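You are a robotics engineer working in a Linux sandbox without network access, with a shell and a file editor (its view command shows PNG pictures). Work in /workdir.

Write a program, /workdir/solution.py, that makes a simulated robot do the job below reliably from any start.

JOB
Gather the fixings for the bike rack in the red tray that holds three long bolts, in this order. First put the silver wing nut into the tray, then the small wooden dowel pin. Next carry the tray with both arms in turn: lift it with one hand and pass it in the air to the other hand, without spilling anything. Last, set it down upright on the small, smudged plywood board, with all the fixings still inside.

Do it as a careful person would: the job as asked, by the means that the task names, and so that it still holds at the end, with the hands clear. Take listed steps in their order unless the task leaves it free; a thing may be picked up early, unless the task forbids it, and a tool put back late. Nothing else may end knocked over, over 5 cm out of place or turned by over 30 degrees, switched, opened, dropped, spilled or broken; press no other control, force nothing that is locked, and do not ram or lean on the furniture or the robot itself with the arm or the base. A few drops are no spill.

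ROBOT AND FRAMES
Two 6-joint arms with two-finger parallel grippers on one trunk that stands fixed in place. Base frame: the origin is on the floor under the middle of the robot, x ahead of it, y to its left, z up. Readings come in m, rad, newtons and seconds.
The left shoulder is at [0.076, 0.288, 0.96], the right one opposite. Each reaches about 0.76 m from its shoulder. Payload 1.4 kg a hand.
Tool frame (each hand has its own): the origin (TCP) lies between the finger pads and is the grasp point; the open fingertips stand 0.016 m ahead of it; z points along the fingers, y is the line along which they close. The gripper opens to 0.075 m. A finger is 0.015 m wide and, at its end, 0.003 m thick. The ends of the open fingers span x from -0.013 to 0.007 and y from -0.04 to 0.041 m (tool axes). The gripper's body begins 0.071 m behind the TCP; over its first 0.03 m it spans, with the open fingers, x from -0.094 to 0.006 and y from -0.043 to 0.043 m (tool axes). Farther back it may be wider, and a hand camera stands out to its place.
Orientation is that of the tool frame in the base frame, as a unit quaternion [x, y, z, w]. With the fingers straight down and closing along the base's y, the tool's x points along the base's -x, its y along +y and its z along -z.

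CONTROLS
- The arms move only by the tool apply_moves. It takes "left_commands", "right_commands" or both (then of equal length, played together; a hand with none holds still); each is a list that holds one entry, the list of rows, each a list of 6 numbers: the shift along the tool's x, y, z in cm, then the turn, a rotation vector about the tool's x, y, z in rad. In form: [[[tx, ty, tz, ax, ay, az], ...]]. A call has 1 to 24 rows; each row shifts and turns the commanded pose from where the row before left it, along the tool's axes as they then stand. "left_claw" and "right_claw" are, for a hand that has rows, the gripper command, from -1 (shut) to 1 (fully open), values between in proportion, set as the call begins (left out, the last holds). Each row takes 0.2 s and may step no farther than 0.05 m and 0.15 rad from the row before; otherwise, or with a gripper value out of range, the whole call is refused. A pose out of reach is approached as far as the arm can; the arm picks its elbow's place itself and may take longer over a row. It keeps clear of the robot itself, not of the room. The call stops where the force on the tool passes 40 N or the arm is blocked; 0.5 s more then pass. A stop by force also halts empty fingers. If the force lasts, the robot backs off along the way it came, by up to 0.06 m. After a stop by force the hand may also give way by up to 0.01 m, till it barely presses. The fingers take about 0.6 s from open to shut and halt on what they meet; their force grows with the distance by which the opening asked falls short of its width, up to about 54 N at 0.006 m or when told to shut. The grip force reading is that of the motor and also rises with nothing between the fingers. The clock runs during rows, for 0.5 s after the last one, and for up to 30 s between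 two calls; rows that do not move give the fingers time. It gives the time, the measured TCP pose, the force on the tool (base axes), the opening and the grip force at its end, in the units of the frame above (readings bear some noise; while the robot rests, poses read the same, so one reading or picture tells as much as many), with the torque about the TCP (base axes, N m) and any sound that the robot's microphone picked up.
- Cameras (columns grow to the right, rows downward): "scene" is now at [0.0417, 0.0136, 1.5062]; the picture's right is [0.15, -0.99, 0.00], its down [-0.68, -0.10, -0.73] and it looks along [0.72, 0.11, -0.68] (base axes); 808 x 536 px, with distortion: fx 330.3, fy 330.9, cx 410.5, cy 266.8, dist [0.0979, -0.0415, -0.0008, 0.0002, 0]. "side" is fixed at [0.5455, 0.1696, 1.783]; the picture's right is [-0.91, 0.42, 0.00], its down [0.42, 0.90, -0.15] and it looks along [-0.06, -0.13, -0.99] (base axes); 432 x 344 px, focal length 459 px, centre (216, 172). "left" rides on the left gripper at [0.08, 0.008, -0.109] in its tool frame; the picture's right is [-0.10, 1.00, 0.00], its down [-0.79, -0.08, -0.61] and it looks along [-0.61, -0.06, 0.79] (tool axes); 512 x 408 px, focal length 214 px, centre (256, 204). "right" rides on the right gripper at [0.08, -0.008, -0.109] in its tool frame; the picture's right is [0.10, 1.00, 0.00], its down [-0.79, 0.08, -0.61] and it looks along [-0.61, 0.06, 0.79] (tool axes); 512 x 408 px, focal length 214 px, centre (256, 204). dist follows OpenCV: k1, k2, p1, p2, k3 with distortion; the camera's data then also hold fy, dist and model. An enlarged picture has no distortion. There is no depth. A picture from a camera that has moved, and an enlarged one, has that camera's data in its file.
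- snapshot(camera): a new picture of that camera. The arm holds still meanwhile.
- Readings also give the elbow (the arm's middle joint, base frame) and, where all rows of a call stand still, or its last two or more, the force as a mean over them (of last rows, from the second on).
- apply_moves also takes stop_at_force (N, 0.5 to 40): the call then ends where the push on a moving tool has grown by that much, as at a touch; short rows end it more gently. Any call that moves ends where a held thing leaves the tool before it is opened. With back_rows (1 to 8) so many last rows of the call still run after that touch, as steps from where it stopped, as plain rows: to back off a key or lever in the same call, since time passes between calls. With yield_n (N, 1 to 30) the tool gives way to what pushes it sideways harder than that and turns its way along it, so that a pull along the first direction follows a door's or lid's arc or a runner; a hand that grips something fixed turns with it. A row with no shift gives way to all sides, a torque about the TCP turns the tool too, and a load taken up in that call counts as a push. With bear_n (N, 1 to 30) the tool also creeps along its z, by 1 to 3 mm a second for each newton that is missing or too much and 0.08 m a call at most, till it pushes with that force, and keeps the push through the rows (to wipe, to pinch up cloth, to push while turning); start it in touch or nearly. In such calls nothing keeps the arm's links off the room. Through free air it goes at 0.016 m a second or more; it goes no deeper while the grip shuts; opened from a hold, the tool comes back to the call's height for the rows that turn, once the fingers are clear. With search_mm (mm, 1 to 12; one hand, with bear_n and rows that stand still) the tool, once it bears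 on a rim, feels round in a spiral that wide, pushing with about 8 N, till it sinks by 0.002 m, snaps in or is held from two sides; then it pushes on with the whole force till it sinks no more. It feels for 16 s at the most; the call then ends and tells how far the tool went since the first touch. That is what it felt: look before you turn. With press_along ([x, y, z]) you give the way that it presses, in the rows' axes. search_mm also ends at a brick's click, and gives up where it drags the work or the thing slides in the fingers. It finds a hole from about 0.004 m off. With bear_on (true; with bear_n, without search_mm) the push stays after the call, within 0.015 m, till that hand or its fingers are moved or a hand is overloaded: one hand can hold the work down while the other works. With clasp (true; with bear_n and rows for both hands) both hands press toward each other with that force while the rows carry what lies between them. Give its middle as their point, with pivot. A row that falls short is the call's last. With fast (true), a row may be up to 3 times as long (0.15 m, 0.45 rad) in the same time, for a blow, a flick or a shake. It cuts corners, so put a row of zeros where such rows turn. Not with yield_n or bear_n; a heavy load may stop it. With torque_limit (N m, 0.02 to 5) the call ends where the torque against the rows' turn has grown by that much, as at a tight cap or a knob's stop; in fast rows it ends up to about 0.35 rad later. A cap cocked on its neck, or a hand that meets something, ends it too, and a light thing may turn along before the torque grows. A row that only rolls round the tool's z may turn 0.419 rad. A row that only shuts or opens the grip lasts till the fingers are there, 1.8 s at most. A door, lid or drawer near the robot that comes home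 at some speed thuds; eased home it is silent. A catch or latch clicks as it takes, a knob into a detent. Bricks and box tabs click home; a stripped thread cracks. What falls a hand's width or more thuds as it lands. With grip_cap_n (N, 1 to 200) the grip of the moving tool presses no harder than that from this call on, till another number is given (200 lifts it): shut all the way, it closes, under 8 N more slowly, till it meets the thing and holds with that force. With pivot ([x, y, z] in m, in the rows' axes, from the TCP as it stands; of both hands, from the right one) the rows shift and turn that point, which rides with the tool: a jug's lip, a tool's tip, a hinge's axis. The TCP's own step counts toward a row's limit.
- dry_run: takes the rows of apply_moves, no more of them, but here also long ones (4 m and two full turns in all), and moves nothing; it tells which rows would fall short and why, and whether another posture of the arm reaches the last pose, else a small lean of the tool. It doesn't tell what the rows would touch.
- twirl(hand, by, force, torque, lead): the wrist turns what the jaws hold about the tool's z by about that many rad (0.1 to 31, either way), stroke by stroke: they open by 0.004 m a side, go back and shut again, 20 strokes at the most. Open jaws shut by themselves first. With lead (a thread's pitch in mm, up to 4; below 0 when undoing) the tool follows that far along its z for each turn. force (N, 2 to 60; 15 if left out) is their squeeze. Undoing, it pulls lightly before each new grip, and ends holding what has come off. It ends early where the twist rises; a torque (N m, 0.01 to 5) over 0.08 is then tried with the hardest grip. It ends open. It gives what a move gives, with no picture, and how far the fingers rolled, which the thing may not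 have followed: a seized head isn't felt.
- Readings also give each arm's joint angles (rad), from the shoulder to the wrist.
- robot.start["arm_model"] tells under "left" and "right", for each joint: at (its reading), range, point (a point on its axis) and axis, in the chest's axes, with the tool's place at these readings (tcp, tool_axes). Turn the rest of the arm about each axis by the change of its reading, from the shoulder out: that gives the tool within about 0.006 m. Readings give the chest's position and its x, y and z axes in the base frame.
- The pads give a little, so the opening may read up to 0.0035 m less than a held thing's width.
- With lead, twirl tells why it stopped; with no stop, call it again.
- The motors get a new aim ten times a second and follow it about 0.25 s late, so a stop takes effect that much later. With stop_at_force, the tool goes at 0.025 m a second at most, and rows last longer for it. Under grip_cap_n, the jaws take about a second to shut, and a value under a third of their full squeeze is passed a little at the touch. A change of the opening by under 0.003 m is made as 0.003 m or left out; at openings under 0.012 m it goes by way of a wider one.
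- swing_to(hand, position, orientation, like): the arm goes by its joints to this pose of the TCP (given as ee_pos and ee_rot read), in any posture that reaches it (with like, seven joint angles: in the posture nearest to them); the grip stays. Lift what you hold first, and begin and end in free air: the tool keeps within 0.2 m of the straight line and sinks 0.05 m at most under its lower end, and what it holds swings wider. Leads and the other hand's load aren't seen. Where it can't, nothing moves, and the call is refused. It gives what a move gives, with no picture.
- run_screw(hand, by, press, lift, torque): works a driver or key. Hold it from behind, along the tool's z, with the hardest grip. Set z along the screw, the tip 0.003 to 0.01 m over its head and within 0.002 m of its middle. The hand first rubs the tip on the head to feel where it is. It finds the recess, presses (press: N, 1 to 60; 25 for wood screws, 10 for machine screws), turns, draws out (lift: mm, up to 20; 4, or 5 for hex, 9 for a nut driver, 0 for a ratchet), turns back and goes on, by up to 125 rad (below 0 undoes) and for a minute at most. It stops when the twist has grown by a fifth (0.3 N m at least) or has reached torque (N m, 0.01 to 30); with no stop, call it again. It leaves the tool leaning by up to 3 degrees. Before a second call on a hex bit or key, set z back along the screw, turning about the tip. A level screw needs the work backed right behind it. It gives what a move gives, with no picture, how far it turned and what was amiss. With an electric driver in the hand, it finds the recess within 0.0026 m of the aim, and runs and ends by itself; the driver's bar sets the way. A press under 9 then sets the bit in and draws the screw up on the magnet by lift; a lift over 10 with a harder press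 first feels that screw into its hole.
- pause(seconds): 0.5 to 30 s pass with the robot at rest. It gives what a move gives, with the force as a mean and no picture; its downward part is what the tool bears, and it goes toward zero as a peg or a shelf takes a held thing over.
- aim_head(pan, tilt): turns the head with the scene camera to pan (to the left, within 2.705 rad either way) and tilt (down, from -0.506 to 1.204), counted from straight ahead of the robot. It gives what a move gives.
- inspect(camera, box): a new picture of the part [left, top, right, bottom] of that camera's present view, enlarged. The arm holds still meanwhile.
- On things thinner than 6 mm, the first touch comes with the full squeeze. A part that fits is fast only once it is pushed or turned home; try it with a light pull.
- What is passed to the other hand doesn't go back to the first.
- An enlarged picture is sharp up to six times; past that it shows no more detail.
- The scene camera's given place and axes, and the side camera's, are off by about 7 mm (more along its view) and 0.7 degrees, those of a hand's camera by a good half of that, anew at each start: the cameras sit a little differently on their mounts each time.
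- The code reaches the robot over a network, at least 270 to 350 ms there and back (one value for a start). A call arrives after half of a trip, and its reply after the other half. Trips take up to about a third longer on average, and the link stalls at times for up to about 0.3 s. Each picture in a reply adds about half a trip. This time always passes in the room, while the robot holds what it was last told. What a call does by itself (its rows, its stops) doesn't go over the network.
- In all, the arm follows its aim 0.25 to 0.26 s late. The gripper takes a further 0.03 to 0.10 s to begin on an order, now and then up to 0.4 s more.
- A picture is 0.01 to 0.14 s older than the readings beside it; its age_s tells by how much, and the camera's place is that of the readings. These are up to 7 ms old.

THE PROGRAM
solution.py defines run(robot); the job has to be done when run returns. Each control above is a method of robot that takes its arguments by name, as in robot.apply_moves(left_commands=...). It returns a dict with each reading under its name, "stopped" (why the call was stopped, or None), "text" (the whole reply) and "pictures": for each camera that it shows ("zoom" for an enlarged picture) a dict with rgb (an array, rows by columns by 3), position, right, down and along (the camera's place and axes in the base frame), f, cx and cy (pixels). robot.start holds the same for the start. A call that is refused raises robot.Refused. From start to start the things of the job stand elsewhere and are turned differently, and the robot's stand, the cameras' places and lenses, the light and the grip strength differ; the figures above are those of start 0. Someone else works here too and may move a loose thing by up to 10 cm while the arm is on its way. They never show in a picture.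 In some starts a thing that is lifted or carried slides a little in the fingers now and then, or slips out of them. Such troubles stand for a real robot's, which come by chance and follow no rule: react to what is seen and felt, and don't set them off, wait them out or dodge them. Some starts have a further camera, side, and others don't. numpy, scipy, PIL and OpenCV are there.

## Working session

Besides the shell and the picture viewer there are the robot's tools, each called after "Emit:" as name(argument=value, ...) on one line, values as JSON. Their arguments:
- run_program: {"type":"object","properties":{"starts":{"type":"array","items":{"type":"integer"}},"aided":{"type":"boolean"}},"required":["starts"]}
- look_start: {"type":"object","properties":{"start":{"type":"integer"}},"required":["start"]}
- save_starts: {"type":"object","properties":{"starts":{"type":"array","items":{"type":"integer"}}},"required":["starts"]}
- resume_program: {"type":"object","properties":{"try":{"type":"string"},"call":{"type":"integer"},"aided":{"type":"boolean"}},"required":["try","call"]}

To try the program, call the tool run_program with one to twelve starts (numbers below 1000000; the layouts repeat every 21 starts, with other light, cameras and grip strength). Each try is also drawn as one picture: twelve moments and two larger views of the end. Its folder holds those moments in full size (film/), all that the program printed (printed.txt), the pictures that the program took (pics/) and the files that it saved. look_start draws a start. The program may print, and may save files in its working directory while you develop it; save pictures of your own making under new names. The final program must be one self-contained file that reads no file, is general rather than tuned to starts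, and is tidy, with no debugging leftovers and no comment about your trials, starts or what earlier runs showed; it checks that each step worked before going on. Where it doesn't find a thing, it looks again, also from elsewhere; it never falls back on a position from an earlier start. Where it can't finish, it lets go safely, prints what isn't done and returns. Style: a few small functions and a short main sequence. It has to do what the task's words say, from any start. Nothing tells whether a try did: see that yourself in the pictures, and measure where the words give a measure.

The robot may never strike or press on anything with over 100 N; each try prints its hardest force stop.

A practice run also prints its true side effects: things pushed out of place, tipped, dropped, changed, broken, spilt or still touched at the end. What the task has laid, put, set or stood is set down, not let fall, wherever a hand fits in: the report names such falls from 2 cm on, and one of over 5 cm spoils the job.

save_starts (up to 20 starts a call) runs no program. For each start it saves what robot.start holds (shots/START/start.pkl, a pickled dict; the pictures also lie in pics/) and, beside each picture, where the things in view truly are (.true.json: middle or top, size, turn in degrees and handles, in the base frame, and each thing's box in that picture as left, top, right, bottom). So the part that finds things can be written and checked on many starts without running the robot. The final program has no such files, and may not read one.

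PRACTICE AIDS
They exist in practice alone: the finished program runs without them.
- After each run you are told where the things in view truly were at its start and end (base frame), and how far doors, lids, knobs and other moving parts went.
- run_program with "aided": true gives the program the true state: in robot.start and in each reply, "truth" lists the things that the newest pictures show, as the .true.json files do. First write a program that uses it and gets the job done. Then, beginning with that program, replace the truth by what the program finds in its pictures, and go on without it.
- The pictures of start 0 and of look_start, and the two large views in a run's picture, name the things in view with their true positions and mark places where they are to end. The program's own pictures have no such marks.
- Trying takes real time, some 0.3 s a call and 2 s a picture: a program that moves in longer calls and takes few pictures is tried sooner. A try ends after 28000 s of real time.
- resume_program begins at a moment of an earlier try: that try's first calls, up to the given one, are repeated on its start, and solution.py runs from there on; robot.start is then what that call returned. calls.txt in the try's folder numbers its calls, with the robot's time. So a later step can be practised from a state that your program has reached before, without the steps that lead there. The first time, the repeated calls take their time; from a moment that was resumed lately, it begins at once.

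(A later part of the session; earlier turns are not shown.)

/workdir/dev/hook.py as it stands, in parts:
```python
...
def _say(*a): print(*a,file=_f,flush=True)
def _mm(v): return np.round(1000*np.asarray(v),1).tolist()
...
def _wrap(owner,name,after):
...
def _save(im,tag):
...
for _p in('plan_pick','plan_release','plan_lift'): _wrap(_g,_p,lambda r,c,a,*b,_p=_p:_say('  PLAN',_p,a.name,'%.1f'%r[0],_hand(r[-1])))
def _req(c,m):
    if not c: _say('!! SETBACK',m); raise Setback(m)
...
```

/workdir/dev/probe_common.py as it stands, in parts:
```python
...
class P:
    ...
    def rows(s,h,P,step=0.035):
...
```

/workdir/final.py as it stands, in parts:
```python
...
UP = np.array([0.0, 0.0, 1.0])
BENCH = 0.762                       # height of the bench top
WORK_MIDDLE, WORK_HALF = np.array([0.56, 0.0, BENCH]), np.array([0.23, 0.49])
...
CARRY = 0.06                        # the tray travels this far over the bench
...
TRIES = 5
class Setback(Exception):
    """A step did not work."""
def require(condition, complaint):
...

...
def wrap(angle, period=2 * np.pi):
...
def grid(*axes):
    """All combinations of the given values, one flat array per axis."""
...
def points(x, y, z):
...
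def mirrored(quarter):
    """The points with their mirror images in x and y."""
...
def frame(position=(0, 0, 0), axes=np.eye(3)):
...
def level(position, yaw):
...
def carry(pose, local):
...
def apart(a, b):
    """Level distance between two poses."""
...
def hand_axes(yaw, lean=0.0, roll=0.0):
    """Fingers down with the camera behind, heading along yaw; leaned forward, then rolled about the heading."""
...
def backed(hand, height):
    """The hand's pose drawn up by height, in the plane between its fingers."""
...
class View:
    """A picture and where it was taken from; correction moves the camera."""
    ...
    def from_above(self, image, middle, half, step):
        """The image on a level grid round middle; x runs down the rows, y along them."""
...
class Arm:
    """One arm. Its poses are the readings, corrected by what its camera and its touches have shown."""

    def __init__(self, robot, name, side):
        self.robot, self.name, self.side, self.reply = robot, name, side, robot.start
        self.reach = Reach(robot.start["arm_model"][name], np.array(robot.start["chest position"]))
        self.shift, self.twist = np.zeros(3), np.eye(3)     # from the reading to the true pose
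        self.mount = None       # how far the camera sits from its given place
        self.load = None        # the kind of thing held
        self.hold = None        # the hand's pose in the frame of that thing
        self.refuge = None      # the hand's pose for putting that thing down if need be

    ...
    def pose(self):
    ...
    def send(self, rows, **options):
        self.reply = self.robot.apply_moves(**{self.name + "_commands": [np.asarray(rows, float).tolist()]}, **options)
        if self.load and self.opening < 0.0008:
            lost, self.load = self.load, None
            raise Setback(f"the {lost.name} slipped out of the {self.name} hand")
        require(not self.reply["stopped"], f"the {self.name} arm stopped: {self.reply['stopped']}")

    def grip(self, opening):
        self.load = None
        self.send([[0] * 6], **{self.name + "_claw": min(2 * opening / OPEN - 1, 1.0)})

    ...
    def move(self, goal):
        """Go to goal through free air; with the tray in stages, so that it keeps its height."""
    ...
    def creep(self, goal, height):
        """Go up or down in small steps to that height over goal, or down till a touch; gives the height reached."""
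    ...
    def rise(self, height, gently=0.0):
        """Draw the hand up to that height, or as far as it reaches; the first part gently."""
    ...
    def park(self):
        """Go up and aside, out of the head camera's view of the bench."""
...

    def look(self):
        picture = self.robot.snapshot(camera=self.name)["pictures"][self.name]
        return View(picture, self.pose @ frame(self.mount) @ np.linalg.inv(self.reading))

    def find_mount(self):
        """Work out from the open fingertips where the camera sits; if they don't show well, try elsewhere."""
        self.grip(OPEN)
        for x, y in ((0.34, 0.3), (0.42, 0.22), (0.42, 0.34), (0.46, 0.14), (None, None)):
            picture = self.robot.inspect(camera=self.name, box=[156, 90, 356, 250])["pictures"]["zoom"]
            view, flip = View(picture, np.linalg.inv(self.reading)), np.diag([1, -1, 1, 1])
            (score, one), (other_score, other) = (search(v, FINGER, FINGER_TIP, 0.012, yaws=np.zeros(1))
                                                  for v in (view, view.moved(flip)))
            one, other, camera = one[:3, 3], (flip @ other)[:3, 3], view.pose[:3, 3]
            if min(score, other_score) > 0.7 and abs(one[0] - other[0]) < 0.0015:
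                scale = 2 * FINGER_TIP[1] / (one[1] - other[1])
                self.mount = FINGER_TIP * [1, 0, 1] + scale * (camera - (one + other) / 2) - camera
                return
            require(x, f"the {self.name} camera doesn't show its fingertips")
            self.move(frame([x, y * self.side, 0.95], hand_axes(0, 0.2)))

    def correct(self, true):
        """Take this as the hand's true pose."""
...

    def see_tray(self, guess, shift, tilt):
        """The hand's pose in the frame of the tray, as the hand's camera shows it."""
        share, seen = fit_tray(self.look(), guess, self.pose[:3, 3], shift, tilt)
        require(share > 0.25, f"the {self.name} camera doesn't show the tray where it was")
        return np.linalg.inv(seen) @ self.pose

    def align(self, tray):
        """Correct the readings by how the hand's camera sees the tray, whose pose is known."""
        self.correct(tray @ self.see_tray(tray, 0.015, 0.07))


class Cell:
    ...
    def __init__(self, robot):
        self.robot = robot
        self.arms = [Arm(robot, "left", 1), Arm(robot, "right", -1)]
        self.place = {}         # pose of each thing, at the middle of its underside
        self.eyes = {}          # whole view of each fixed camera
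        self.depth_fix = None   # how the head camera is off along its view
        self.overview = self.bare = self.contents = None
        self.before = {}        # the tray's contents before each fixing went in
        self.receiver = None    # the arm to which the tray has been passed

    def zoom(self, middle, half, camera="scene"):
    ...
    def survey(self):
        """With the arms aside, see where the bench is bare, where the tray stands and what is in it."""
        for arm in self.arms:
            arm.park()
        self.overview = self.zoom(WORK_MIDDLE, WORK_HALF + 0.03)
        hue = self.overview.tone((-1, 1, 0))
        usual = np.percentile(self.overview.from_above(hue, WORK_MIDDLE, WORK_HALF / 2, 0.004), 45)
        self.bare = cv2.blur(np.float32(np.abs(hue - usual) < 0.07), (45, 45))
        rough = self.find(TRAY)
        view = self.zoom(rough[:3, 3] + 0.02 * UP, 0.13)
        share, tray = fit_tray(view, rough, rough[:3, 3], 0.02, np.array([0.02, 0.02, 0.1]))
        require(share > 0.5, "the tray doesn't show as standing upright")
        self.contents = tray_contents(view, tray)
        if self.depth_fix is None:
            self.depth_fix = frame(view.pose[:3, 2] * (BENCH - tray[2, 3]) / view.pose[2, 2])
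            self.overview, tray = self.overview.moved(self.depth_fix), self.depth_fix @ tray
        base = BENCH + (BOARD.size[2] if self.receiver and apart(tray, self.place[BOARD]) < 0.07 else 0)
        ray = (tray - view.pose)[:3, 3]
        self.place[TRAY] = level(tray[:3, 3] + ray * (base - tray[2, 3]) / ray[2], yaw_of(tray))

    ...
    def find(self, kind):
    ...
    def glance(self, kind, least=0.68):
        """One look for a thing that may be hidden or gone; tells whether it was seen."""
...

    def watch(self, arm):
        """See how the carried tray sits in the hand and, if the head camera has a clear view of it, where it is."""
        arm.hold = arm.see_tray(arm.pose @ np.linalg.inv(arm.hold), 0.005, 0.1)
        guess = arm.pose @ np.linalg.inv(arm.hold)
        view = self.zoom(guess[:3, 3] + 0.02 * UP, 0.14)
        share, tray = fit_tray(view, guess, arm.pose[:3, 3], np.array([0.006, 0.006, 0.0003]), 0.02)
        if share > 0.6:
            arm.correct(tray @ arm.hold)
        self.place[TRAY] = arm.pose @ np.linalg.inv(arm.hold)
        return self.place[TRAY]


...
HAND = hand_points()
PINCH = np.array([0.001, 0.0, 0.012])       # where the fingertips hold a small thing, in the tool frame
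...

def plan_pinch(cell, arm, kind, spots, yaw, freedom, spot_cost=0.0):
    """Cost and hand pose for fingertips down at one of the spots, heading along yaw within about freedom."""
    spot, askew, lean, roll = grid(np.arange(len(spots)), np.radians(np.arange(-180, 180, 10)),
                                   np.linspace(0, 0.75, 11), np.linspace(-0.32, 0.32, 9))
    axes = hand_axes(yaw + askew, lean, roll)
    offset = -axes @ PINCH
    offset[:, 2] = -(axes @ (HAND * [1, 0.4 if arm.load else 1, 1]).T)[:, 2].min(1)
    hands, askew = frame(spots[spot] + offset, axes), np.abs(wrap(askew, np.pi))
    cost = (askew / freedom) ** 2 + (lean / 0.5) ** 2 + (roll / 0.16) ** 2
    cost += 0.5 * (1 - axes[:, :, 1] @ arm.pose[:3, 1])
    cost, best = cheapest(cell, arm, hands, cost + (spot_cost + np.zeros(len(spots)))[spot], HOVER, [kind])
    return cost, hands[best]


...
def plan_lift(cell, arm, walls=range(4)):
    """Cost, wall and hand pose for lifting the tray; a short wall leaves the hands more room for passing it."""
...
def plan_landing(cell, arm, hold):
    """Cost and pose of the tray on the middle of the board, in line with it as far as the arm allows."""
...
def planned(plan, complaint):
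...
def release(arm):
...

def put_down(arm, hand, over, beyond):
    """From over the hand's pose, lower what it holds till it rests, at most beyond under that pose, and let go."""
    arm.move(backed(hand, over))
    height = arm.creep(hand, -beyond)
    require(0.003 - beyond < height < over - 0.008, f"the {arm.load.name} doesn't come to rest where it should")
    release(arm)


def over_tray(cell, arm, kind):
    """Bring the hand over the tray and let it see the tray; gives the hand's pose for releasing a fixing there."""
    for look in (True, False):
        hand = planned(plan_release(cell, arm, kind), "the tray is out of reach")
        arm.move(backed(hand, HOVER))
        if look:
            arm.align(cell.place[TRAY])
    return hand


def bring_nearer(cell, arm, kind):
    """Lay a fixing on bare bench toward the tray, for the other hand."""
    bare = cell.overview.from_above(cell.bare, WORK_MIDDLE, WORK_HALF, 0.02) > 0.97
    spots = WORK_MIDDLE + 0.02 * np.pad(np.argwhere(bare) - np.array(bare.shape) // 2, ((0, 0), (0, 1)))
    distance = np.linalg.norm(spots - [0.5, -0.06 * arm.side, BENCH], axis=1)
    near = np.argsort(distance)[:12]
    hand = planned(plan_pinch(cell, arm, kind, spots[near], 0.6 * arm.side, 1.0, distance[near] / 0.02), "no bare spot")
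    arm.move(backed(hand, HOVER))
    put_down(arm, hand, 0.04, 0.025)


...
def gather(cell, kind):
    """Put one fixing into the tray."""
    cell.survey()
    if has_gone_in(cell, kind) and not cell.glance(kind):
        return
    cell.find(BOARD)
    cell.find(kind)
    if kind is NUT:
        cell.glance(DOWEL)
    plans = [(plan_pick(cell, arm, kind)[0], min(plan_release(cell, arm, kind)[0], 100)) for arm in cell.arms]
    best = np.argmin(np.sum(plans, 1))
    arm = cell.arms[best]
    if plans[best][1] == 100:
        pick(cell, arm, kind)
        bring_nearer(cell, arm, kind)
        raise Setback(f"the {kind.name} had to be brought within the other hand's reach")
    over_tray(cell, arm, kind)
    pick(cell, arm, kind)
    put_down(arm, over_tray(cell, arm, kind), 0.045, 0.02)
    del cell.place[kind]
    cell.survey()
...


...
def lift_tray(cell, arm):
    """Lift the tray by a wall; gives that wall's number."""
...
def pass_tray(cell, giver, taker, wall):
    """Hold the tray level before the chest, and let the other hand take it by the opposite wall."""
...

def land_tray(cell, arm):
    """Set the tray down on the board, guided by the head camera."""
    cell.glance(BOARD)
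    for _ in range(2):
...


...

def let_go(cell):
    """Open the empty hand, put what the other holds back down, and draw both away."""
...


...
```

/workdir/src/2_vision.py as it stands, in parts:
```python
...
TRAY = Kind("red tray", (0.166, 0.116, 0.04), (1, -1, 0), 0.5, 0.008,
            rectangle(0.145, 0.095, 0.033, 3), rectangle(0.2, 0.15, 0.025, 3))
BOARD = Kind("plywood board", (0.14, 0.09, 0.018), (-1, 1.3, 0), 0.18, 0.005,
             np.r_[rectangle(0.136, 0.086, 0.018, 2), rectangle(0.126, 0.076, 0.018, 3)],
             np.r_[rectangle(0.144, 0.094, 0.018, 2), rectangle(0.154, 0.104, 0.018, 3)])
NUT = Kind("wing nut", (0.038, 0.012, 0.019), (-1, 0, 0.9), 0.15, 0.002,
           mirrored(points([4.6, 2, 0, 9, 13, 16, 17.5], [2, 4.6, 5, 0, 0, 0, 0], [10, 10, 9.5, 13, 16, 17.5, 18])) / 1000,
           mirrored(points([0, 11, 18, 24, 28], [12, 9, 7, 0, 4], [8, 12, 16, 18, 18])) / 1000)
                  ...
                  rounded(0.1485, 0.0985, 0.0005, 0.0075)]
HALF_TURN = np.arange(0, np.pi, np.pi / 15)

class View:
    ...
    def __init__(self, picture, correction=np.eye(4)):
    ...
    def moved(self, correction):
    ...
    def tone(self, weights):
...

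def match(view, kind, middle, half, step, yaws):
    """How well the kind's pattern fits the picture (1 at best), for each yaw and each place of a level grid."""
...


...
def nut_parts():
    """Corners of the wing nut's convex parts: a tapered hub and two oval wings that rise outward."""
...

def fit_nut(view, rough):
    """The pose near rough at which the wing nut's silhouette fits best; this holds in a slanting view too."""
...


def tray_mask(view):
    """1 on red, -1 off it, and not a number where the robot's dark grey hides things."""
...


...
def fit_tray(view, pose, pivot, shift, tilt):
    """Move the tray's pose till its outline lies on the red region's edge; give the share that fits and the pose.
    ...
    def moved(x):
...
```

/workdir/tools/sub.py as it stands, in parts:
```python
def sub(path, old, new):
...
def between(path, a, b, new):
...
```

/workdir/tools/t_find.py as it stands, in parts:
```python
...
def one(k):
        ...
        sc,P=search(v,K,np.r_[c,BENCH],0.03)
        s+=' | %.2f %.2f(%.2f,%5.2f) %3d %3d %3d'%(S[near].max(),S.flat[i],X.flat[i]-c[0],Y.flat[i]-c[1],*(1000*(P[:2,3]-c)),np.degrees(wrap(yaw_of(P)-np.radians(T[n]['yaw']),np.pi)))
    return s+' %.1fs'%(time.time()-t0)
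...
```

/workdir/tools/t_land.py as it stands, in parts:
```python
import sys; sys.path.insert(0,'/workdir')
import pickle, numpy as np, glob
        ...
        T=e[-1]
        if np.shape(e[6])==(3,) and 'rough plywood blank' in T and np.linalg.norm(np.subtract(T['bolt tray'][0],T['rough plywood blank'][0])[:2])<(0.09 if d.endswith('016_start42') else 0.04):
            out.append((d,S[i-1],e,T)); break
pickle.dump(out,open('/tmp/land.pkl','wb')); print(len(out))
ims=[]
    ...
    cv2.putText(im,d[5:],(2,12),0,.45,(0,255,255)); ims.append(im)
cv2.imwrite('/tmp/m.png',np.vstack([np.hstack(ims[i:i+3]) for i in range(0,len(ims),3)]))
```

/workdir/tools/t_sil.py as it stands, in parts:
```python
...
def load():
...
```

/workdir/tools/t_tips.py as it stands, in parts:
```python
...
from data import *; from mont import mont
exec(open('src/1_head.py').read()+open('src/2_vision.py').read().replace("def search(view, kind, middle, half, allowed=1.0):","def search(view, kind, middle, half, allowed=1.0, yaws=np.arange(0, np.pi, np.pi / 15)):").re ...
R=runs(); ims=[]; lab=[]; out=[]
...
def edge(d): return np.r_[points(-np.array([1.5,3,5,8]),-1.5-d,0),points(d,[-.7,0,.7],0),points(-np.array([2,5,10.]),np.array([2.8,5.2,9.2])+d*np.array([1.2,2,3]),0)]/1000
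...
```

```bash
cd /workdir && cat > tools/t_land2.py <<'EOF'
import sys; sys.path.insert(0,'/workdir')
import pickle, numpy as np, glob, matplotlib
EOF
cat > tools/t_land2.py <<'EOF'
import sys; sys.path.insert(0,'/workdir')
import pickle, numpy as np, glob
from final import *
out=pickle.load(open('/tmp/land.pkl','rb')); ims=[]
for d,h,s,T in out[-10:]+out[:8]:
    c=np.r_[T['bolt tray'][0][:2],BENCH+.018]; v=View(s[2],s[3])
    L=v.from_above(v.log,c,0.15,0.002)[::-1,::-1]; a,b=L[...,0]-L[...,1],L[...,1]-L[...,2]
    wood=(a>.2)&(a<.6); a0,b0=np.median(a[wood]),np.median(b[wood])
    f=lambda x:cv2.applyColorMap(np.uint8(np.clip(x*255,0,255)),cv2.COLORMAP_JET)
    im=np.hstack([v.from_above(s[2]['rgb'],c,0.15,0.002)[::-1,::-1,::-1],f((a-a0+.4)/.6),f((b-b0+.5)/.8)]).copy()
    cv2.putText(im,d[10:]+' %.2f %.2f'%(a0,b0),(2,12),0,.4,(0,255,255)); ims.append(im)
cv2.imwrite('/tmp/m.png',np.vstack([np.hstack(ims[i:i+3]) for i in range(0,len(ims),3)]))
EOF
python3 tools/t_land2.py
```

```text
(no output)
```

View /tmp/m.png

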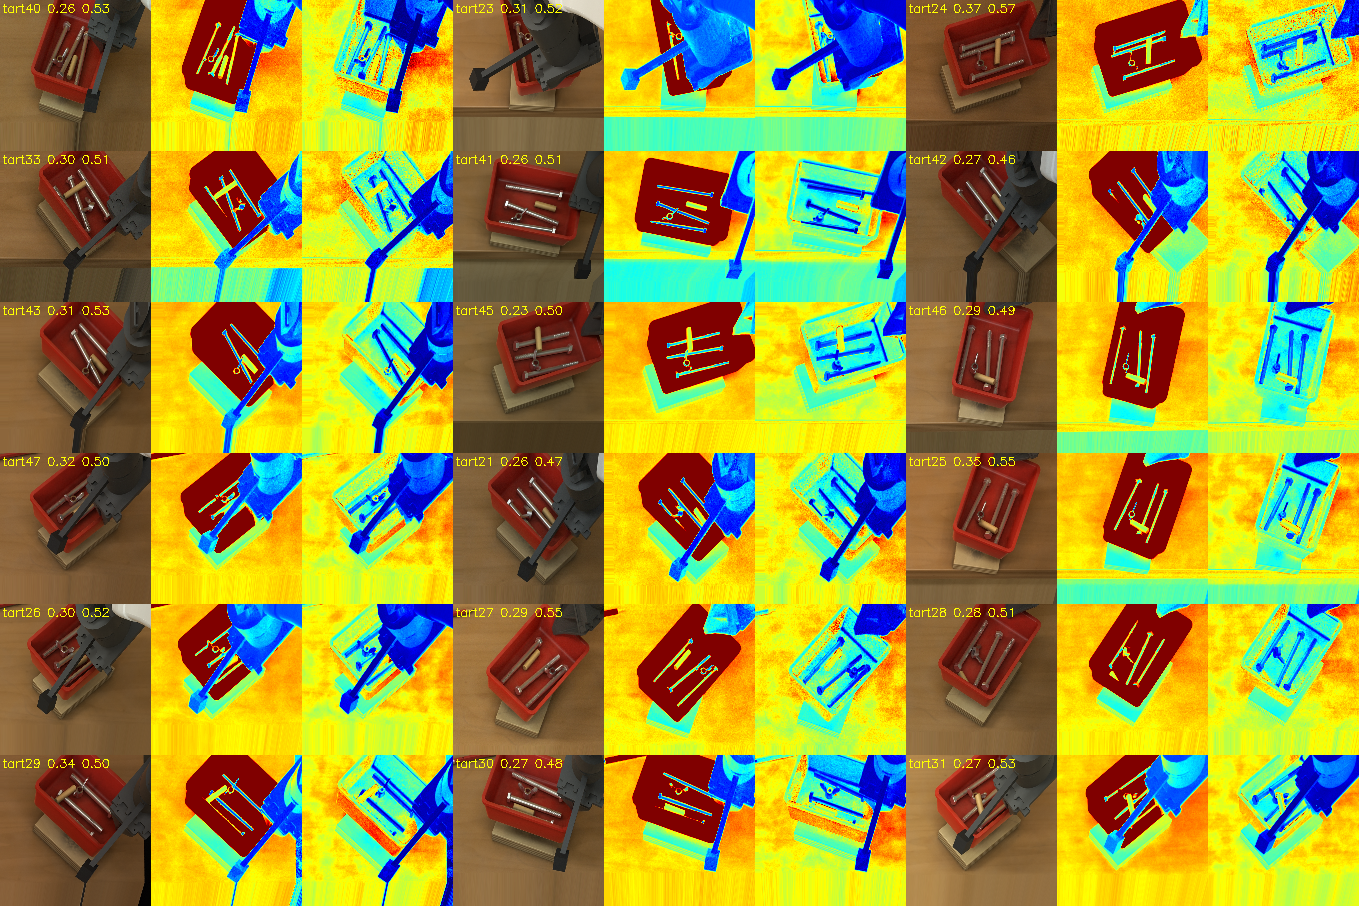

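```bash
cd /workdir/tools && cat > /tmp/e4.py <<'EOF'
from sub import *
# shared readings
sub('src/4_arm.py','''    def __init__(self, robot, name, side):
        self.robot, self.name, self.side, self.reply = robot, name, side, robot.start
''','''    def __init__(self, robot, readings, name, side):
        self.robot, self.name, self.side = robot, name, side
        self.readings = readings                            # the latest ones, shared by both arms
''')
s=open('/workdir/src/4_arm.py').read()
s=s.replace('''        self.reply = self.robot.apply_moves(**{self.name + "_commands": [np.asarray(rows, float).tolist()]}, **options)
''','''        self.readings.update(self.robot.apply_moves(**{self.name + "_commands": [rows.tolist()]}, **options))
''').replace('self.reply','self.readings').replace('self.send([[0] * 6],','self.send(np.zeros((1, 6)),')
open('/workdir/src/4_arm.py','w').write(s)
sub('src/5_cell.py','''        self.arms = [Arm(robot, "left", 1), Arm(robot, "right", -1)]
''','''        readings = dict(robot.start)
        self.arms = [Arm(robot, readings, "left", 1), Arm(robot, readings, "right", -1)]
''')
s=open('/workdir/dev/hook.py').read().replace('a.reply','a.readings'); open('/workdir/dev/hook.py','w').write(s)
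between('src/4_arm.py','    def look(self):','    def find_mount','''    def look(self):
        self.readings.update(self.robot.snapshot(camera=self.name))
        return View(self.readings["pictures"][self.name], self.pose @ frame(self.mount) @ np.linalg.inv(self.reading))

''')
between('src/4_arm.py','    def see_tray(',None,'''    def see_tray(self, guess, shift, tilt):
        """The hand's pose in the tray's frame as its camera shows it; guess is off by about shift and tilt."""
        view = self.look().moved(np.linalg.inv(self.pose))
        share, seen = fit_tray(view, np.linalg.inv(guess), np.zeros(3), shift, tilt)
        require(share > 0.25, f"the {self.name} camera doesn't show the tray where it was")
        return np.linalg.inv(seen)

    def align(self, tray):
        """Correct the readings by how the hand's camera sees the tray, whose pose is known."""
        self.correct(tray @ self.see_tray(np.linalg.inv(tray) @ self.pose, 0.015, 0.07))
''')
sub('src/5_cell.py','''arm.see_tray(arm.pose @ np.linalg.inv(arm.hold), 0.005, 0.1)''','''arm.see_tray(arm.hold, 0.003, np.array([0.1, 0.005, 0.1]))''')
# silhouettes
between('src/2_vision.py','def fit_nut(','def tray_mask(view):','''def silhouette(view, parts, pose, middle, step):
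    """A thing made of convex parts as it would show in view.from_above round middle."""
    size, camera = 64, view.pose[:3, 3] - middle
    shape = np.zeros((2 * size + 1, 2 * size + 1), np.uint8)
    for part in parts:
        rays = carry(pose, part) - view.pose[:3, 3]
        corners = (camera - rays * camera[2] / rays[:, 2:])[:, 1::-1] / step + size
        cv2.fillConvexPoly(shape, cv2.convexHull(np.int32(16 * corners)), 255, cv2.LINE_AA, 4)
    return np.float32(shape) / 255


def best_cover(evidence, shapes, step, pull=0.0):
    """Which of the shapes covers most evidence, and at what shift; pull is the cost of a shift by one step."""
    covers = np.array([cv2.matchTemplate(np.float32(evidence), shape, cv2.TM_CCORR) for shape in shapes])
    index, x, y = grid(range(len(shapes)), *(np.arange(count) - count // 2 for count in covers.shape[1:]))
    best = np.argmax(covers.ravel() - pull * np.hypot(x, y))
    return index[best], step * points(x[best], y[best], 0)


def fit_nut(view, rough):
    """The pose near rough at which the wing nut's silhouette fits best; this holds in a slanting view too."""
    step, middle, yaws = 0.0005, rough[:3, 3] + 0.01 * UP, np.radians(np.arange(0, 180, 3))
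    grey = view.from_above(view.tone(NUT.tone), middle, 0.052, step)
    grey -= np.median(grey)
    evidence = np.clip(grey / (0.3 * np.percentile(grey[64:-64, 64:-64], 95)) - 1, -1, 1)
    shapes = [silhouette(view, nut_parts(), pose, middle, step) for pose in level(rough[:3, 3], yaws)]
    rimmed = [shape - (grown(shape, 8) - grown(shape, 4)) / 2 for shape in shapes]
    best, shift = best_cover(evidence, rimmed, step)
    return level(rough[:3, 3] + shift, yaws[best])


def board_shift(before, now, board, bench_hue):
    """How far the board has moved between two views from one place; the tray and the robot may hide most of it."""
    step, middle = 0.002, board[:3, 3] + 0.01 * UP
    was, hue = (view.from_above(view.tone(HUE), middle, 0.24, step) - bench_hue for view in (before, now))
    was_yellow, yellow = (view.from_above(view.tone((0, 1, -1)), middle, 0.24, step) for view in (before, now))
    hidden = grown((hue < -0.2) | (yellow < np.median(was_yellow[np.abs(was) < 0.07]) - 0.27), 4)
    evidence = (1 - hidden) * (np.float32((np.abs(was) < 0.07) & (hue > was + 0.08)) - (hue < 0.04))
    corners = mirrored(points(BOARD.size[0] / 2, BOARD.size[1] / 2, [0, BOARD.size[2]]))
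    return best_cover(evidence, [silhouette(now, [corners], board, middle, step)], step, pull=5)[1]


''')
sub('src/2_vision.py','''def match(view''','''def grown(mask, by):
    return cv2.dilate(np.float32(mask), np.ones((2 * by + 1, 2 * by + 1)))


def match(view''')
sub('src/2_vision.py','''HALF_TURN =''','''HUE = (-1, 1, 0)                                    # tone that tells the bench from most other things
HALF_TURN =''')
sub('src/5_cell.py','''        hue = self.overview.tone((-1, 1, 0))
        usual = np.percentile(self.overview.from_above(hue, WORK_MIDDLE, WORK_HALF / 2, 0.004), 45)
        self.bare = cv2.blur(np.float32(np.abs(hue - usual) < 0.07), (45, 45))
''','''        hue = self.overview.tone(HUE)
        self.bench_hue = np.percentile(self.overview.from_above(hue, WORK_MIDDLE, WORK_HALF / 2, 0.004), 45)
        self.bare = cv2.blur(np.float32(np.abs(hue - self.bench_hue) < 0.07), (45, 45))
''')
sub('src/5_cell.py','self.overview = self.bare = self.contents = None','self.overview = self.bench_hue = self.bare = self.contents = None')
sub('src/5_cell.py','''    def watch(self''','''    def board_has_moved(self):
        """Look whether the board is still in its place, and note the new one if it isn't."""
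        board = self.place[BOARD]
        shift = board_shift(self.overview, self.zoom(board[:3, 3], 0.2), board, self.bench_hue)
        if np.linalg.norm(shift) > 0.01:
            self.place[BOARD] = frame(shift) @ board
        return self.place[BOARD] is not board

    def watch(self''')
# near finger higher
between('src/6_plan.py','def plan_pinch(','    cost += 0.5 *','''def plan_pinch(cell, arm, kind, spots, yaw, freedom, spot_cost=0.0):
    """Cost and hand pose for fingertips down at one of the spots, heading along yaw within about freedom.

    The finger nearer to the robot should ride a little higher, so that it can't catch on the bench's front edge.
    """
    spot, askew, lean, roll = grid(np.arange(len(spots)), np.radians(np.arange(-180, 180, 10)),
                                   np.linspace(0, 0.75, 11), np.linspace(-0.33, 0.33, 11))
    axes = hand_axes(yaw + askew, lean, roll)
    offset = -axes @ PINCH
    offset[:, 2] = -(axes @ (HAND * [1, 0.4 if arm.load else 1, 1]).T)[:, 2].min(1)
    hands, slope = frame(spots[spot] + offset, axes), axes[:, 2, 1] + 0.14 * axes[:, 0, 1]
    cost = (wrap(askew, np.pi) / freedom) ** 2 + (lean / 0.5) ** 2 + (slope / 0.14) ** 2
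''')
between('src/7_job.py','def put_down(','def over_tray(','''def lower(arm, hand, over, beyond):
    """From over the hand's pose, lower what it holds till it rests, at most beyond under that pose."""
    arm.move(backed(hand, over))
    height = arm.creep(hand, -beyond)
    require(0.003 - beyond < height < over - 0.008, f"the {arm.load.name} doesn't come to rest where it should")


''')
sub('src/7_job.py','''    put_down(arm, hand, 0.04, 0.025)
''','''    lower(arm, hand, 0.04, 0.025)
    release(arm)
''')
sub('src/7_job.py','''    put_down(arm, over_tray(cell, arm, kind), 0.045, 0.02)
''','''    lower(arm, over_tray(cell, arm, kind), 0.045, 0.02)
    release(arm)
''')
between('src/7_job.py','def land_tray(','def let_go(','''def over_board(cell, arm):
    """Carry the tray over the board, guided by the head camera, till the board is seen to stay under it."""
    steady = 0
    for _ in range(10):
        cell.watch(arm)
        steady = 0 if cell.board_has_moved() else steady + 1
        arm.refuge = planned(plan_landing(cell, arm, arm.hold), "the board is out of reach") @ arm.hold
        arm.move(backed(arm.refuge, CARRY - BOARD.size[2]))
        if steady == 2:
            return
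    raise Setback("the board doesn't stay in its place")


def land_tray(cell, arm):
    for _ in range(TRIES):
        over_board(cell, arm)
        lower(arm, arm.refuge, 0.03, 0.04)
        if not cell.board_has_moved():
            break
        arm.rise(arm.refuge[2, 3] + CARRY - BOARD.size[2], gently=0.02)
    else:
        raise Setback("the board doesn't stay in its place")
    release(arm)
    arm.park()
    cell.board_has_moved()


def move_tray(cell):
    """Carry the tray to the board with both arms in turn; once passed, it stays with the hand that took it."""
    cell.survey()
    if cell.receiver:
        cell.glance(BOARD)
        lift_tray(cell, cell.receiver)
    else:
        cell.find(BOARD)
        giver, taker = sorted(cell.arms, key=lambda arm: plan_lift(cell, arm)[0])
        pass_tray(cell, giver, taker, lift_tray(cell, giver))
    land_tray(cell, cell.receiver)
    cell.survey()
    require(apart(cell.place[TRAY], cell.place[BOARD]) < 0.025, "the tray isn't on the middle of the board")


''')
s=open('/workdir/dev/hook.py').read()
s=s.replace('def _req(','''def _bs(r,before,now,board,hue):
    _store.append(('board',_n[0]+1,before.picture,before.correction,now.picture,now.correction,board,hue,dict(_T)))
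    _say('  BOARD #%d'%_save(now.picture['rgb'][...,::-1],'board'),'at',_mm(board[:3,3]),'shift',_mm(r))
_wrap(_g,'board_shift',_bs)
import os as _os
FAKE_BOARD=True
if FAKE_BOARD:
    _land=land_tray
    def land_tray(cell,arm):
        if not hasattr(cell,'_faked'):
            rng=np.random.default_rng(int(1e6*abs(cell.place[BOARD][0,3])))
            for _ in range(50):
                a=rng.uniform(0,6.28); d=frame(rng.uniform(.06,.1)*np.array([np.cos(a),np.sin(a),0])); p=(d@cell.place[BOARD])[:3,3]
                if .42<p[0]<.63 and -.33<p[1]<-.05: break
            cell._faked=1; cell.place[BOARD]=d@cell.place[BOARD]; cell.overview=cell.overview.moved(d); _say('  FAKE board',_mm(d[:3,3]))
        _land(cell,arm)
def _req(''')
open('/workdir/dev/hook.py','w').write(s)
EOF
PYTHONPATH=. python3 /tmp/e4.py; cd ..; ./build.sh; python3 tools/t_fix.py 'wing nut' | tail -5; python3 - <<'EOF'
import sys; sys.path.insert(0,'/workdir')
from final import *
for yaw in (1.5,-1.5):
    for roll in(-.14,.14):
        A=hand_axes(yaw,0,roll); print(yaw,roll,A[:,1].round(2),(A[2,1]+0.14*A[0,1]).round(2))
EOF
```

```text
964 final.py
[[ 0.   0.   0.5 -3.2  0.5]
 [ 0.3  0.   1.1 -1.5  0.5]
 [ 1.9  2.   2.  -0.   0.6]
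 [35.8  7.   7.7  0.5  0.7]
 [72.8 11.  17.   2.3  0.9]]
1.5 -0.14 [-0.99  0.07 -0.14] -0.28
1.5 0.14 [-0.99  0.07  0.14] 0.0
-1.5 -0.14 [ 0.99  0.07 -0.14] -0.0
-1.5 0.14 [0.99 0.07 0.14] 0.28
```

Emit:
run_program(starts=[39,42,43,26,28,35,38,40], aided=true)

```text
start 39: the program ran to its end; ended at 336 s after 258 calls; force stops 0; side effects: none; picture: runs/017_start39/film.png
truly, at the start (base frame, m): wing nut middle [0.485, -0.04, 0.772], turned -93.0 degrees; bolt tray middle [0.591, 0.16, 0.782], turned 121.0 degrees; dowel pin middle [0.439, 0.017, 0.767], turned -110.0 degrees; rough plywood blank middle [0.54, -0.323, 0.771], turned -30.0 degrees; long bolt middle [0.566, 0.148, 0.773], turned 121.0 degrees; long bolt middle [0.592, 0.158, 0.773], turned -59.0 degrees; long bolt middle [0.614, 0.176, 0.773], turned 121.0 degrees
truly, at the end (base frame, m): wing nut middle [0.568, -0.346, 0.793], turned -114.0 degrees; bolt tray middle [0.548, -0.326, 0.8], turned -10.0 degrees; dowel pin middle [0.575, -0.316, 0.798], turned 59.0 degrees; rough plywood blank middle [0.54, -0.323, 0.771], turned -30.0 degrees; long bolt middle [0.547, -0.358, 0.791], turned -15.0 degrees; long bolt middle [0.547, -0.323, 0.791], turned 168.0 degrees; long bolt middle [0.558, -0.299, 0.791], turned -12.0 degrees
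truly, parts that move: bench cupboard door turns from 0 (shut) to 105 (open) degrees: 0 at the start, 0 to 0 on the way, 0 at the end; top bench drawer slides from 0 (shut) to 400 (open) mm: 0 at the start, 0 to 0 on the way, 0 at the end
Done.

start 42: the program ran to its end; ended at 373 s after 299 calls; force stops 1, the hardest at 40 N; side effects: none; picture: runs/017_start42/film.png
truly, at the start (base frame, m): wing nut middle [0.604, 0.082, 0.772], turned 129.0 degrees; bolt tray middle [0.587, 0.252, 0.782], turned -117.0 degrees; dowel pin middle [0.549, 0.029, 0.767], turned 102.0 degrees; rough plywood blank middle [0.628, -0.113, 0.771], turned -136.0 degrees; long bolt middle [0.561, 0.262, 0.773], turned -117.0 degrees; long bolt middle [0.588, 0.254, 0.773], turned 63.0 degrees; long bolt middle [0.611, 0.237, 0.773], turned -117.0 degrees
truly, at the end (base frame, m): wing nut middle [0.612, -0.097, 0.793], turned -172.0 degrees; bolt tray middle [0.633, -0.109, 0.8], turned -137.0 degrees; dowel pin middle [0.635, -0.113, 0.794], turned -177.0 degrees; rough plywood blank middle [0.628, -0.113, 0.771], turned -136.0 degrees
truly, parts that move: bench cupboard door turns from 0 (shut) to 105 (open) degrees: 0 at the start, 0 to 0 on the way, 0 at the end
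Setback: the left arm stopped: stopped in row 1 (left hand): the force on the tool passed its limit at 40 N (the readings are from after the stop); the commanded pose is now the measured one
Done.

start 43: the program ran to its end; ended at 578 s after 450 calls; force stops 0; side effects: none; picture: runs/017_start43/film.png
truly, at the start (base frame, m): wing nut middle [0.535, -0.02, 0.772], turned 59.0 degrees; bolt tray middle [0.56, 0.191, 0.782], turned 67.0 degrees; dowel pin middle [0.423, 0.243, 0.767], turned 57.0 degrees; rough plywood blank middle [0.594, -0.179, 0.771], turned -136.0 degrees; long bolt middle [0.535, 0.204, 0.773], turned 67.0 degrees; long bolt middle [0.559, 0.189, 0.773], turned -113.0 degrees; long bolt middle [0.587, 0.182, 0.773], turned 67.0 degrees
truly, at the end (base frame, m): wing nut middle [0.634, -0.23, 0.791], turned -121.0 degrees; bolt tray middle [0.662, -0.231, 0.794], turned 38.0 degrees; dowel pin middle [0.714, -0.23, 0.774], turned 37.0 degrees; rough plywood blank middle [0.599, -0.188, 0.771], turned -142.0 degrees; plywood strip middle [0.665, 0.583, 0.784], turned -90.0 degrees; plywood strip middle [0.665, 0.584, 0.769], turned -90.0 degrees
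truly, parts that move: bench cupboard door turns from 0 (shut) to 105 (open) degrees: 0 at the start, 0 to 0 on the way, 0 at the end; top bench drawer slides from 0 (shut) to 400 (open) mm: 0 at the start, 0 to 0 on the way, 0 at the end
Setback: the tray isn't on the middle of the board
Setback: the red tray doesn't come to rest where it should
Setback: the red tray doesn't come to rest where it should
Setback: the tray isn't where it was
Setback: the tray isn't where it was
Not done: tray passed over and set on the board

start 26: the program ran to its end; ended at 369 s after 282 calls; force stops 0; side effects: none; picture: runs/017_start26/film.png
truly, at the start (base frame, m): wing nut middle [0.456, 0.103, 0.772], turned 95.0 degrees; bolt tray middle [0.597, 0.149, 0.782], turned -172.0 degrees; dowel pin middle [0.461, 0.305, 0.767], turned 133.0 degrees; rough plywood blank middle [0.583, -0.113, 0.771], turned -50.0 degrees; long bolt middle [0.591, 0.176, 0.773], turned -172.0 degrees; long bolt middle [0.599, 0.149, 0.773], turned 8.0 degrees; long bolt middle [0.599, 0.121, 0.773], turned -172.0 degrees
truly, at the end (base frame, m): wing nut middle [0.597, -0.089, 0.793], turned 138.0 degrees; bolt tray middle [0.595, -0.109, 0.8], turned 130.0 degrees; dowel pin middle [0.57, -0.107, 0.789], turned 133.0 degrees; rough plywood blank middle [0.583, -0.113, 0.771], turned -50.0 degrees
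truly, parts that move: bench cupboard door turns from 0 (shut) to 105 (open) degrees: 0 at the start, 0 to 0 on the way, 0 at the end; top bench drawer slides from 0 (shut) to 400 (open) mm: 0 at the start, 0 to 0 on the way, 0 at the end
Setback: the dowel pin is no longer where it was
Done.

start 28: the program ran to its end; ended at 335 s after 243 calls; force stops 0; side effects: none; picture: runs/017_start28/film.png
truly, at the start (base frame, m): wing nut middle [0.397, 0.062, 0.772], turned -68.0 degrees; bolt tray middle [0.548, 0.168, 0.782], turned -26.0 degrees; dowel pin middle [0.401, 0.177, 0.767], turned -32.0 degrees; rough plywood blank middle [0.494, -0.114, 0.771], turned 148.0 degrees; long bolt middle [0.538, 0.142, 0.773], turned -26.0 degrees; long bolt middle [0.546, 0.169, 0.773], turned 154.0 degrees; long bolt middle [0.563, 0.192, 0.773], turned -26.0 degrees
truly, at the end (base frame, m): wing nut middle [0.497, -0.093, 0.793], turned -86.0 degrees; bolt tray middle [0.5, -0.113, 0.8], turned -33.0 degrees; dowel pin middle [0.469, -0.116, 0.789], turned -32.0 degrees; rough plywood blank middle [0.494, -0.114, 0.771], turned 148.0 degrees; plywood strip middle [0.665, 0.641, 0.784], turned -90.0 degrees; plywood strip middle [0.665, 0.642, 0.769], turned -90.0 degrees
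truly, parts that move: bench cupboard door turns from 0 (shut) to 105 (open) degrees: 0 at the start, 0 to 0 on the way, 0 at the end; top bench drawer slides from 0 (shut) to 400 (open) mm: 0 at the start, 0 to 0 on the way, 0 at the end
Done.

start 35: the program ran to its end; ended at 345 s after 282 calls; force stops 0; side effects: none; picture: runs/017_start35/film.png
truly, at the start (base frame, m): wing nut middle [0.575, -0.058, 0.772], turned -55.0 degrees; bolt tray middle [0.528, 0.114, 0.782], turned 0.0 degrees; dowel pin middle [0.471, 0.2, 0.767], turned 159.0 degrees; rough plywood blank middle [0.636, -0.23, 0.771], turned -86.0 degrees; long bolt middle [0.53, 0.142, 0.773], turned 0.0 degrees; long bolt middle [0.526, 0.114, 0.773], turned -180.0 degrees; long bolt middle [0.53, 0.086, 0.773], turned 0.0 degrees
truly, at the end (base frame, m): wing nut middle [0.654, -0.205, 0.793], turned -66.0 degrees; bolt tray middle [0.64, -0.227, 0.8], turned -76.0 degrees; dowel pin middle [0.633, -0.199, 0.789], turned 96.0 degrees; rough plywood blank middle [0.636, -0.23, 0.771], turned -86.0 degrees
truly, parts that move: bench cupboard door turns from 0 (shut) to 105 (open) degrees: 0 at the start, 0 to 0 on the way, 0 at the end
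Done.

start 38: the program ran to its end; ended at 335 s after 278 calls; force stops 0; side effects: none; picture: runs/017_start38/film.png
truly, at the start (base frame, m): wing nut middle [0.517, 0.092, 0.772], turned -70.0 degrees; bolt tray middle [0.664, 0.182, 0.782], turned -96.0 degrees; dowel pin middle [0.511, 0.21, 0.767], turned 1.0 degrees; rough plywood blank middle [0.658, -0.207, 0.771], turned 43.0 degrees; long bolt middle [0.636, 0.182, 0.773], turned -96.0 degrees; long bolt middle [0.664, 0.184, 0.773], turned 84.0 degrees
truly, at the end (base frame, m): wing nut middle [0.683, -0.19, 0.793], turned -54.0 degrees; bolt tray middle [0.676, -0.214, 0.8], turned -138.0 degrees; dowel pin middle [0.66, -0.22, 0.795], turned -60.0 degrees; rough plywood blank middle [0.658, -0.207, 0.771], turned 43.0 degrees
truly, parts that move: bench cupboard door turns from 0 (shut) to 105 (open) degrees: 0 at the start, 0 to 0 on the way, 0 at the end; top bench drawer slides from 0 (shut) to 400 (open) mm: 0 at the start, 0 to 0 on the way, 0 at the end
Done.

start 40: the program ran to its end; ended at 344 s after 268 calls; force stops 0; side effects: none; picture: runs/017_start40/film.png
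truly, at the start (base frame, m): wing nut middle [0.497, 0.273, 0.772], turned 99.0 degrees; bolt tray middle [0.592, 0.115, 0.782], turned -168.0 degrees; dowel pin middle [0.514, 0.364, 0.767], turned -14.0 degrees; rough plywood blank middle [0.648, -0.106, 0.771], turned -19.0 degrees; long bolt middle [0.594, 0.115, 0.773], turned 12.0 degrees; long bolt middle [0.595, 0.087, 0.773], turned -168.0 degrees; long bolt middle [0.584, 0.142, 0.773], turned -168.0 degrees
truly, at the end (base frame, m): wing nut middle [0.643, -0.077, 0.793], turned -16.0 degrees; bolt tray middle [0.656, -0.093, 0.8], turned 161.0 degrees; dowel pin middle [0.636, -0.104, 0.789], turned -16.0 degrees; rough plywood blank middle [0.648, -0.106, 0.771], turned -19.0 degrees
truly, parts that move: top bench drawer slides from 0 (shut) to 400 (open) mm: 0 at the start, 0 to 0 on the way, 0 at the end; bench cupboard door turns from 0 (shut) to 105 (open) degrees: 0 at the start, 0 to 0 on the way, 0 at the end
Done.
```

```bash
cd /workdir && python3 tools/res.py 017_ | cut -c1-75; for s in 39 42 26 38 40; do echo == $s; grep 'BOARD #\|FAKE\|to -40 ends' runs/017_start$s/trace.txt | sed 's/  BOARD #[0-9]* at .* shift//' | tr '\n' ' '; echo; done; n=$(grep -n '!!' runs/017_start42/trace.txt | head -1 | cut -d: -f1); sed -n "$((n-24)),$((n+2))p" runs/017_start42/trace.txt | cut -c1-150
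```

```text
017_start26 off [12  4 29] askew 0 tilt 0.0 board moved 0 calls 282 cpu 29 
017_start28 off [ 6  1 29] askew -1 tilt 0.0 board moved 0 calls 243 cpu 27
017_start35 off [ 4  3 29] askew 10 tilt 0.0 board moved 0 calls 282 cpu 26
017_start38 off [18 -7 29] askew -1 tilt 0.0 board moved 0 calls 278 cpu 26
017_start39 off [ 8 -3 29] askew 20 tilt 0.0 board moved 0 calls 258 cpu 26
017_start40 off [ 8 13 29] askew 0 tilt 0.0 board moved 0 calls 268 cpu 27 
017_start42 off [ 5  4 29] askew -1 tilt 0.0 board moved 0 calls 299 cpu 28
017_start43 off [ 63 -43  23] askew 0 tilt 14.0 board moved 10 calls 450 cp
== 39
  FAKE board [-10.8, 82.8, 0.0]  [12.0, -86.0, 0.0]  [2.0, 0.0, 0.0]  [2.0, 0.0, 0.0]   CREEP right to -40 ends at -2.2  [2.0, 0.0, 0.0]  [2.0, 0.0, 0.0] 
== 42
  FAKE board [-41.6, -61.9, 0.0]  [42.0, 64.0, 0.0]  [4.0, -2.0, 0.0]  [4.0, -2.0, 0.0]   CREEP right to -40 ends at 5.3  [2.0, -2.0, 0.0]  [2.0, 0.0, 0.0] 
== 26
  FAKE board [-74.2, 59.6, 0.0]  [76.0, -58.0, 0.0]  [2.0, -2.0, 0.0]  [2.0, -2.0, 0.0]   CREEP right to -40 ends at 6.6  [2.0, -2.0, 0.0]  [2.0, -2.0, 0.0] 
== 38
  FAKE board [-64.3, 20.2, 0.0]  [68.0, -20.0, 0.0]  [10.0, -6.0, 0.0]  [2.0, 0.0, 0.0]  [2.0, 0.0, 0.0]   CREEP right to -40 ends at -2.9  [0.0, 0.0, 0.0]  [0.0, 0.0, 0.0] 
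== 40
  FAKE board [-60.4, -1.6, 0.0]  [20.0, 36.0, 0.0]  [24.0, -6.0, 0.0]  [24.0, -20.0, 0.0]  [-2.0, -8.0, 0.0]  [-2.0, -8.0, 0.0]   CREEP right to -40 ends at -0.7  [0.0, 0.0, 0.0]  [0.0, 0.0, 0.0] 
  PLAN plan_pick left 2.2 [0.549, 0.032, 0.779] y-68 l34 r-4
  85 t117 l [0.555, 0.034, 0.869] y-68 l34 r-4 err [0.9, 2.3, -0.1] [0.3, -0.4, 0.1] room 0.19 op 0.0324 F [-5.6, 2.2, -0.1]
  SEARCH #10 dowel pin 0.99 [554.2, 27.1, 762.0] yaw 102
  SIGHT dowel pin 0.045 at [554.2, 27.1, 762.0] yaw 102 line [-0.25  0.9   1.  ]
  PLAN plan_pick left 2.2 [0.553, 0.033, 0.779] y-68 l34 r-4
  87 t119 l [0.558, 0.035, 0.869] y-68 l34 r-4 err [-0.0, -2.0, 0.2] [-0.0, 0.0, -0.2] room 0.16 op 0.0324 F [-3.0, 1.4, -0.9]
  88 GRIP left 0.032 -> 0.0324 0.0
  89 t121 l [0.555, 0.034, 0.819] y-68 l34 r-4 err [1.6, -0.4, 3.5] [-0.1, -0.2, -0.3] room 0.27 op 0.0324 F [0.7, 1.3, 1.9]
  SEARCH #11 dowel pin 0.94 [555.1, 25.0, 762.0] yaw 102
  SIGHT dowel pin 0.025 at [555.1, 25.0, 762.0] yaw 102 line [-0.36  1.33  1.  ]
  91 t123 l [0.556, 0.032, 0.816] y-68 l34 r-4 err [-1.0, 0.7, -0.6] [-0.1, 0.1, -0.2] room 0.27 op 0.0324 F [2.2, -1.0, 1.9]
  92 t124 l [0.555, 0.032, 0.81] y-68 l34 r-4 err [-0.1, -0.5, 0.9] [-0.2, -0.0, -0.2] room 0.28 op 0.0324 F [0.6, 0.8, 1.5]
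  93 t125 l [0.555, 0.031, 0.805] y-68 l34 r-4 err [0.2, -0.8, 0.0] [-0.1, -0.4, -0.2] room 0.29 op 0.0324 F [6.0, -0.2, 0.5]
  94 t126 l [0.555, 0.031, 0.799] y-68 l34 r-4 err [-1.0, 0.5, -1.8] [0.1, 0.3, 0.1] room 0.30 op 0.0324 F [-11.6, 4.3, 0.9]
  95 t127 l [0.554, 0.031, 0.791] y-68 l34 r-4 err [0.6, -0.3, 0.2] [-0.2, -0.1, 0.1] room 0.31 op 0.0324 F [2.3, 0.5, -0.2]
  96 t128 l [0.554, 0.031, 0.785] y-68 l34 r-4 err [-0.9, 0.5, -0.7] [0.0, 0.5, 0.1] room 0.32 op 0.0324 F [-7.8, 2.5, 0.9]
  97 t129 l [0.553, 0.031, 0.778] y-68 l34 r-4 err [1.2, -1.3, 2.5] [0.1, -0.3, 0.0] room 0.32 op 0.0324 F [-2.0, 1.2, 1.7]
  98 t130 l [0.553, 0.031, 0.775] y-68 l34 r-4 err [1.6, -0.6, 5.2] [0.1, -0.4, 0.1] room 0.33 op 0.0324 F [-4.0, 2.3, 4.0]
  99 t131 l [0.553, 0.031, 0.774] y-68 l34 r-4 err [1.5, -0.7, 5.9] [-0.1, -0.3, -0.1] room 0.33 op 0.0324 F [-2.4, 1.5, 4.7]
  100 t132 l [0.553, 0.031, 0.774] y-68 l34 r-4 err [1.1, -0.9, 5.3] [-0.3, -0.6, -0.1] room 0.33 op 0.0324 F [2.4, -0.2, 9.0]
  101 t133 l [0.554, 0.03, 0.787] y-68 l35 r-3 err [0.2, -0.1, -6.7] [-0.1, 0.1, -0.0] room 0.33 op 0.0324 F [6.5, -1.3, 3.4]
  CREEP left to -25 ends at 0.4
      TRUTH dowel pin [0.551, 0.025, 0.769] 113.0 17
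   TEXT apply_moves stopped in row 1 (left hand): the force on the tool passed its limit at 40 N (the readings are from after the stop); the commanded
!! SETBACK the left arm stopped: stopped in row 1 (left hand): the force on the tool passed its limit at 40 N (the readings are from after the stop); 
      TRUTH dowel pin [0.55, 0.024, 0.767] 113.0 0
   TEXT apply_moves None stops so far: 1, the hardest at 40 N
```

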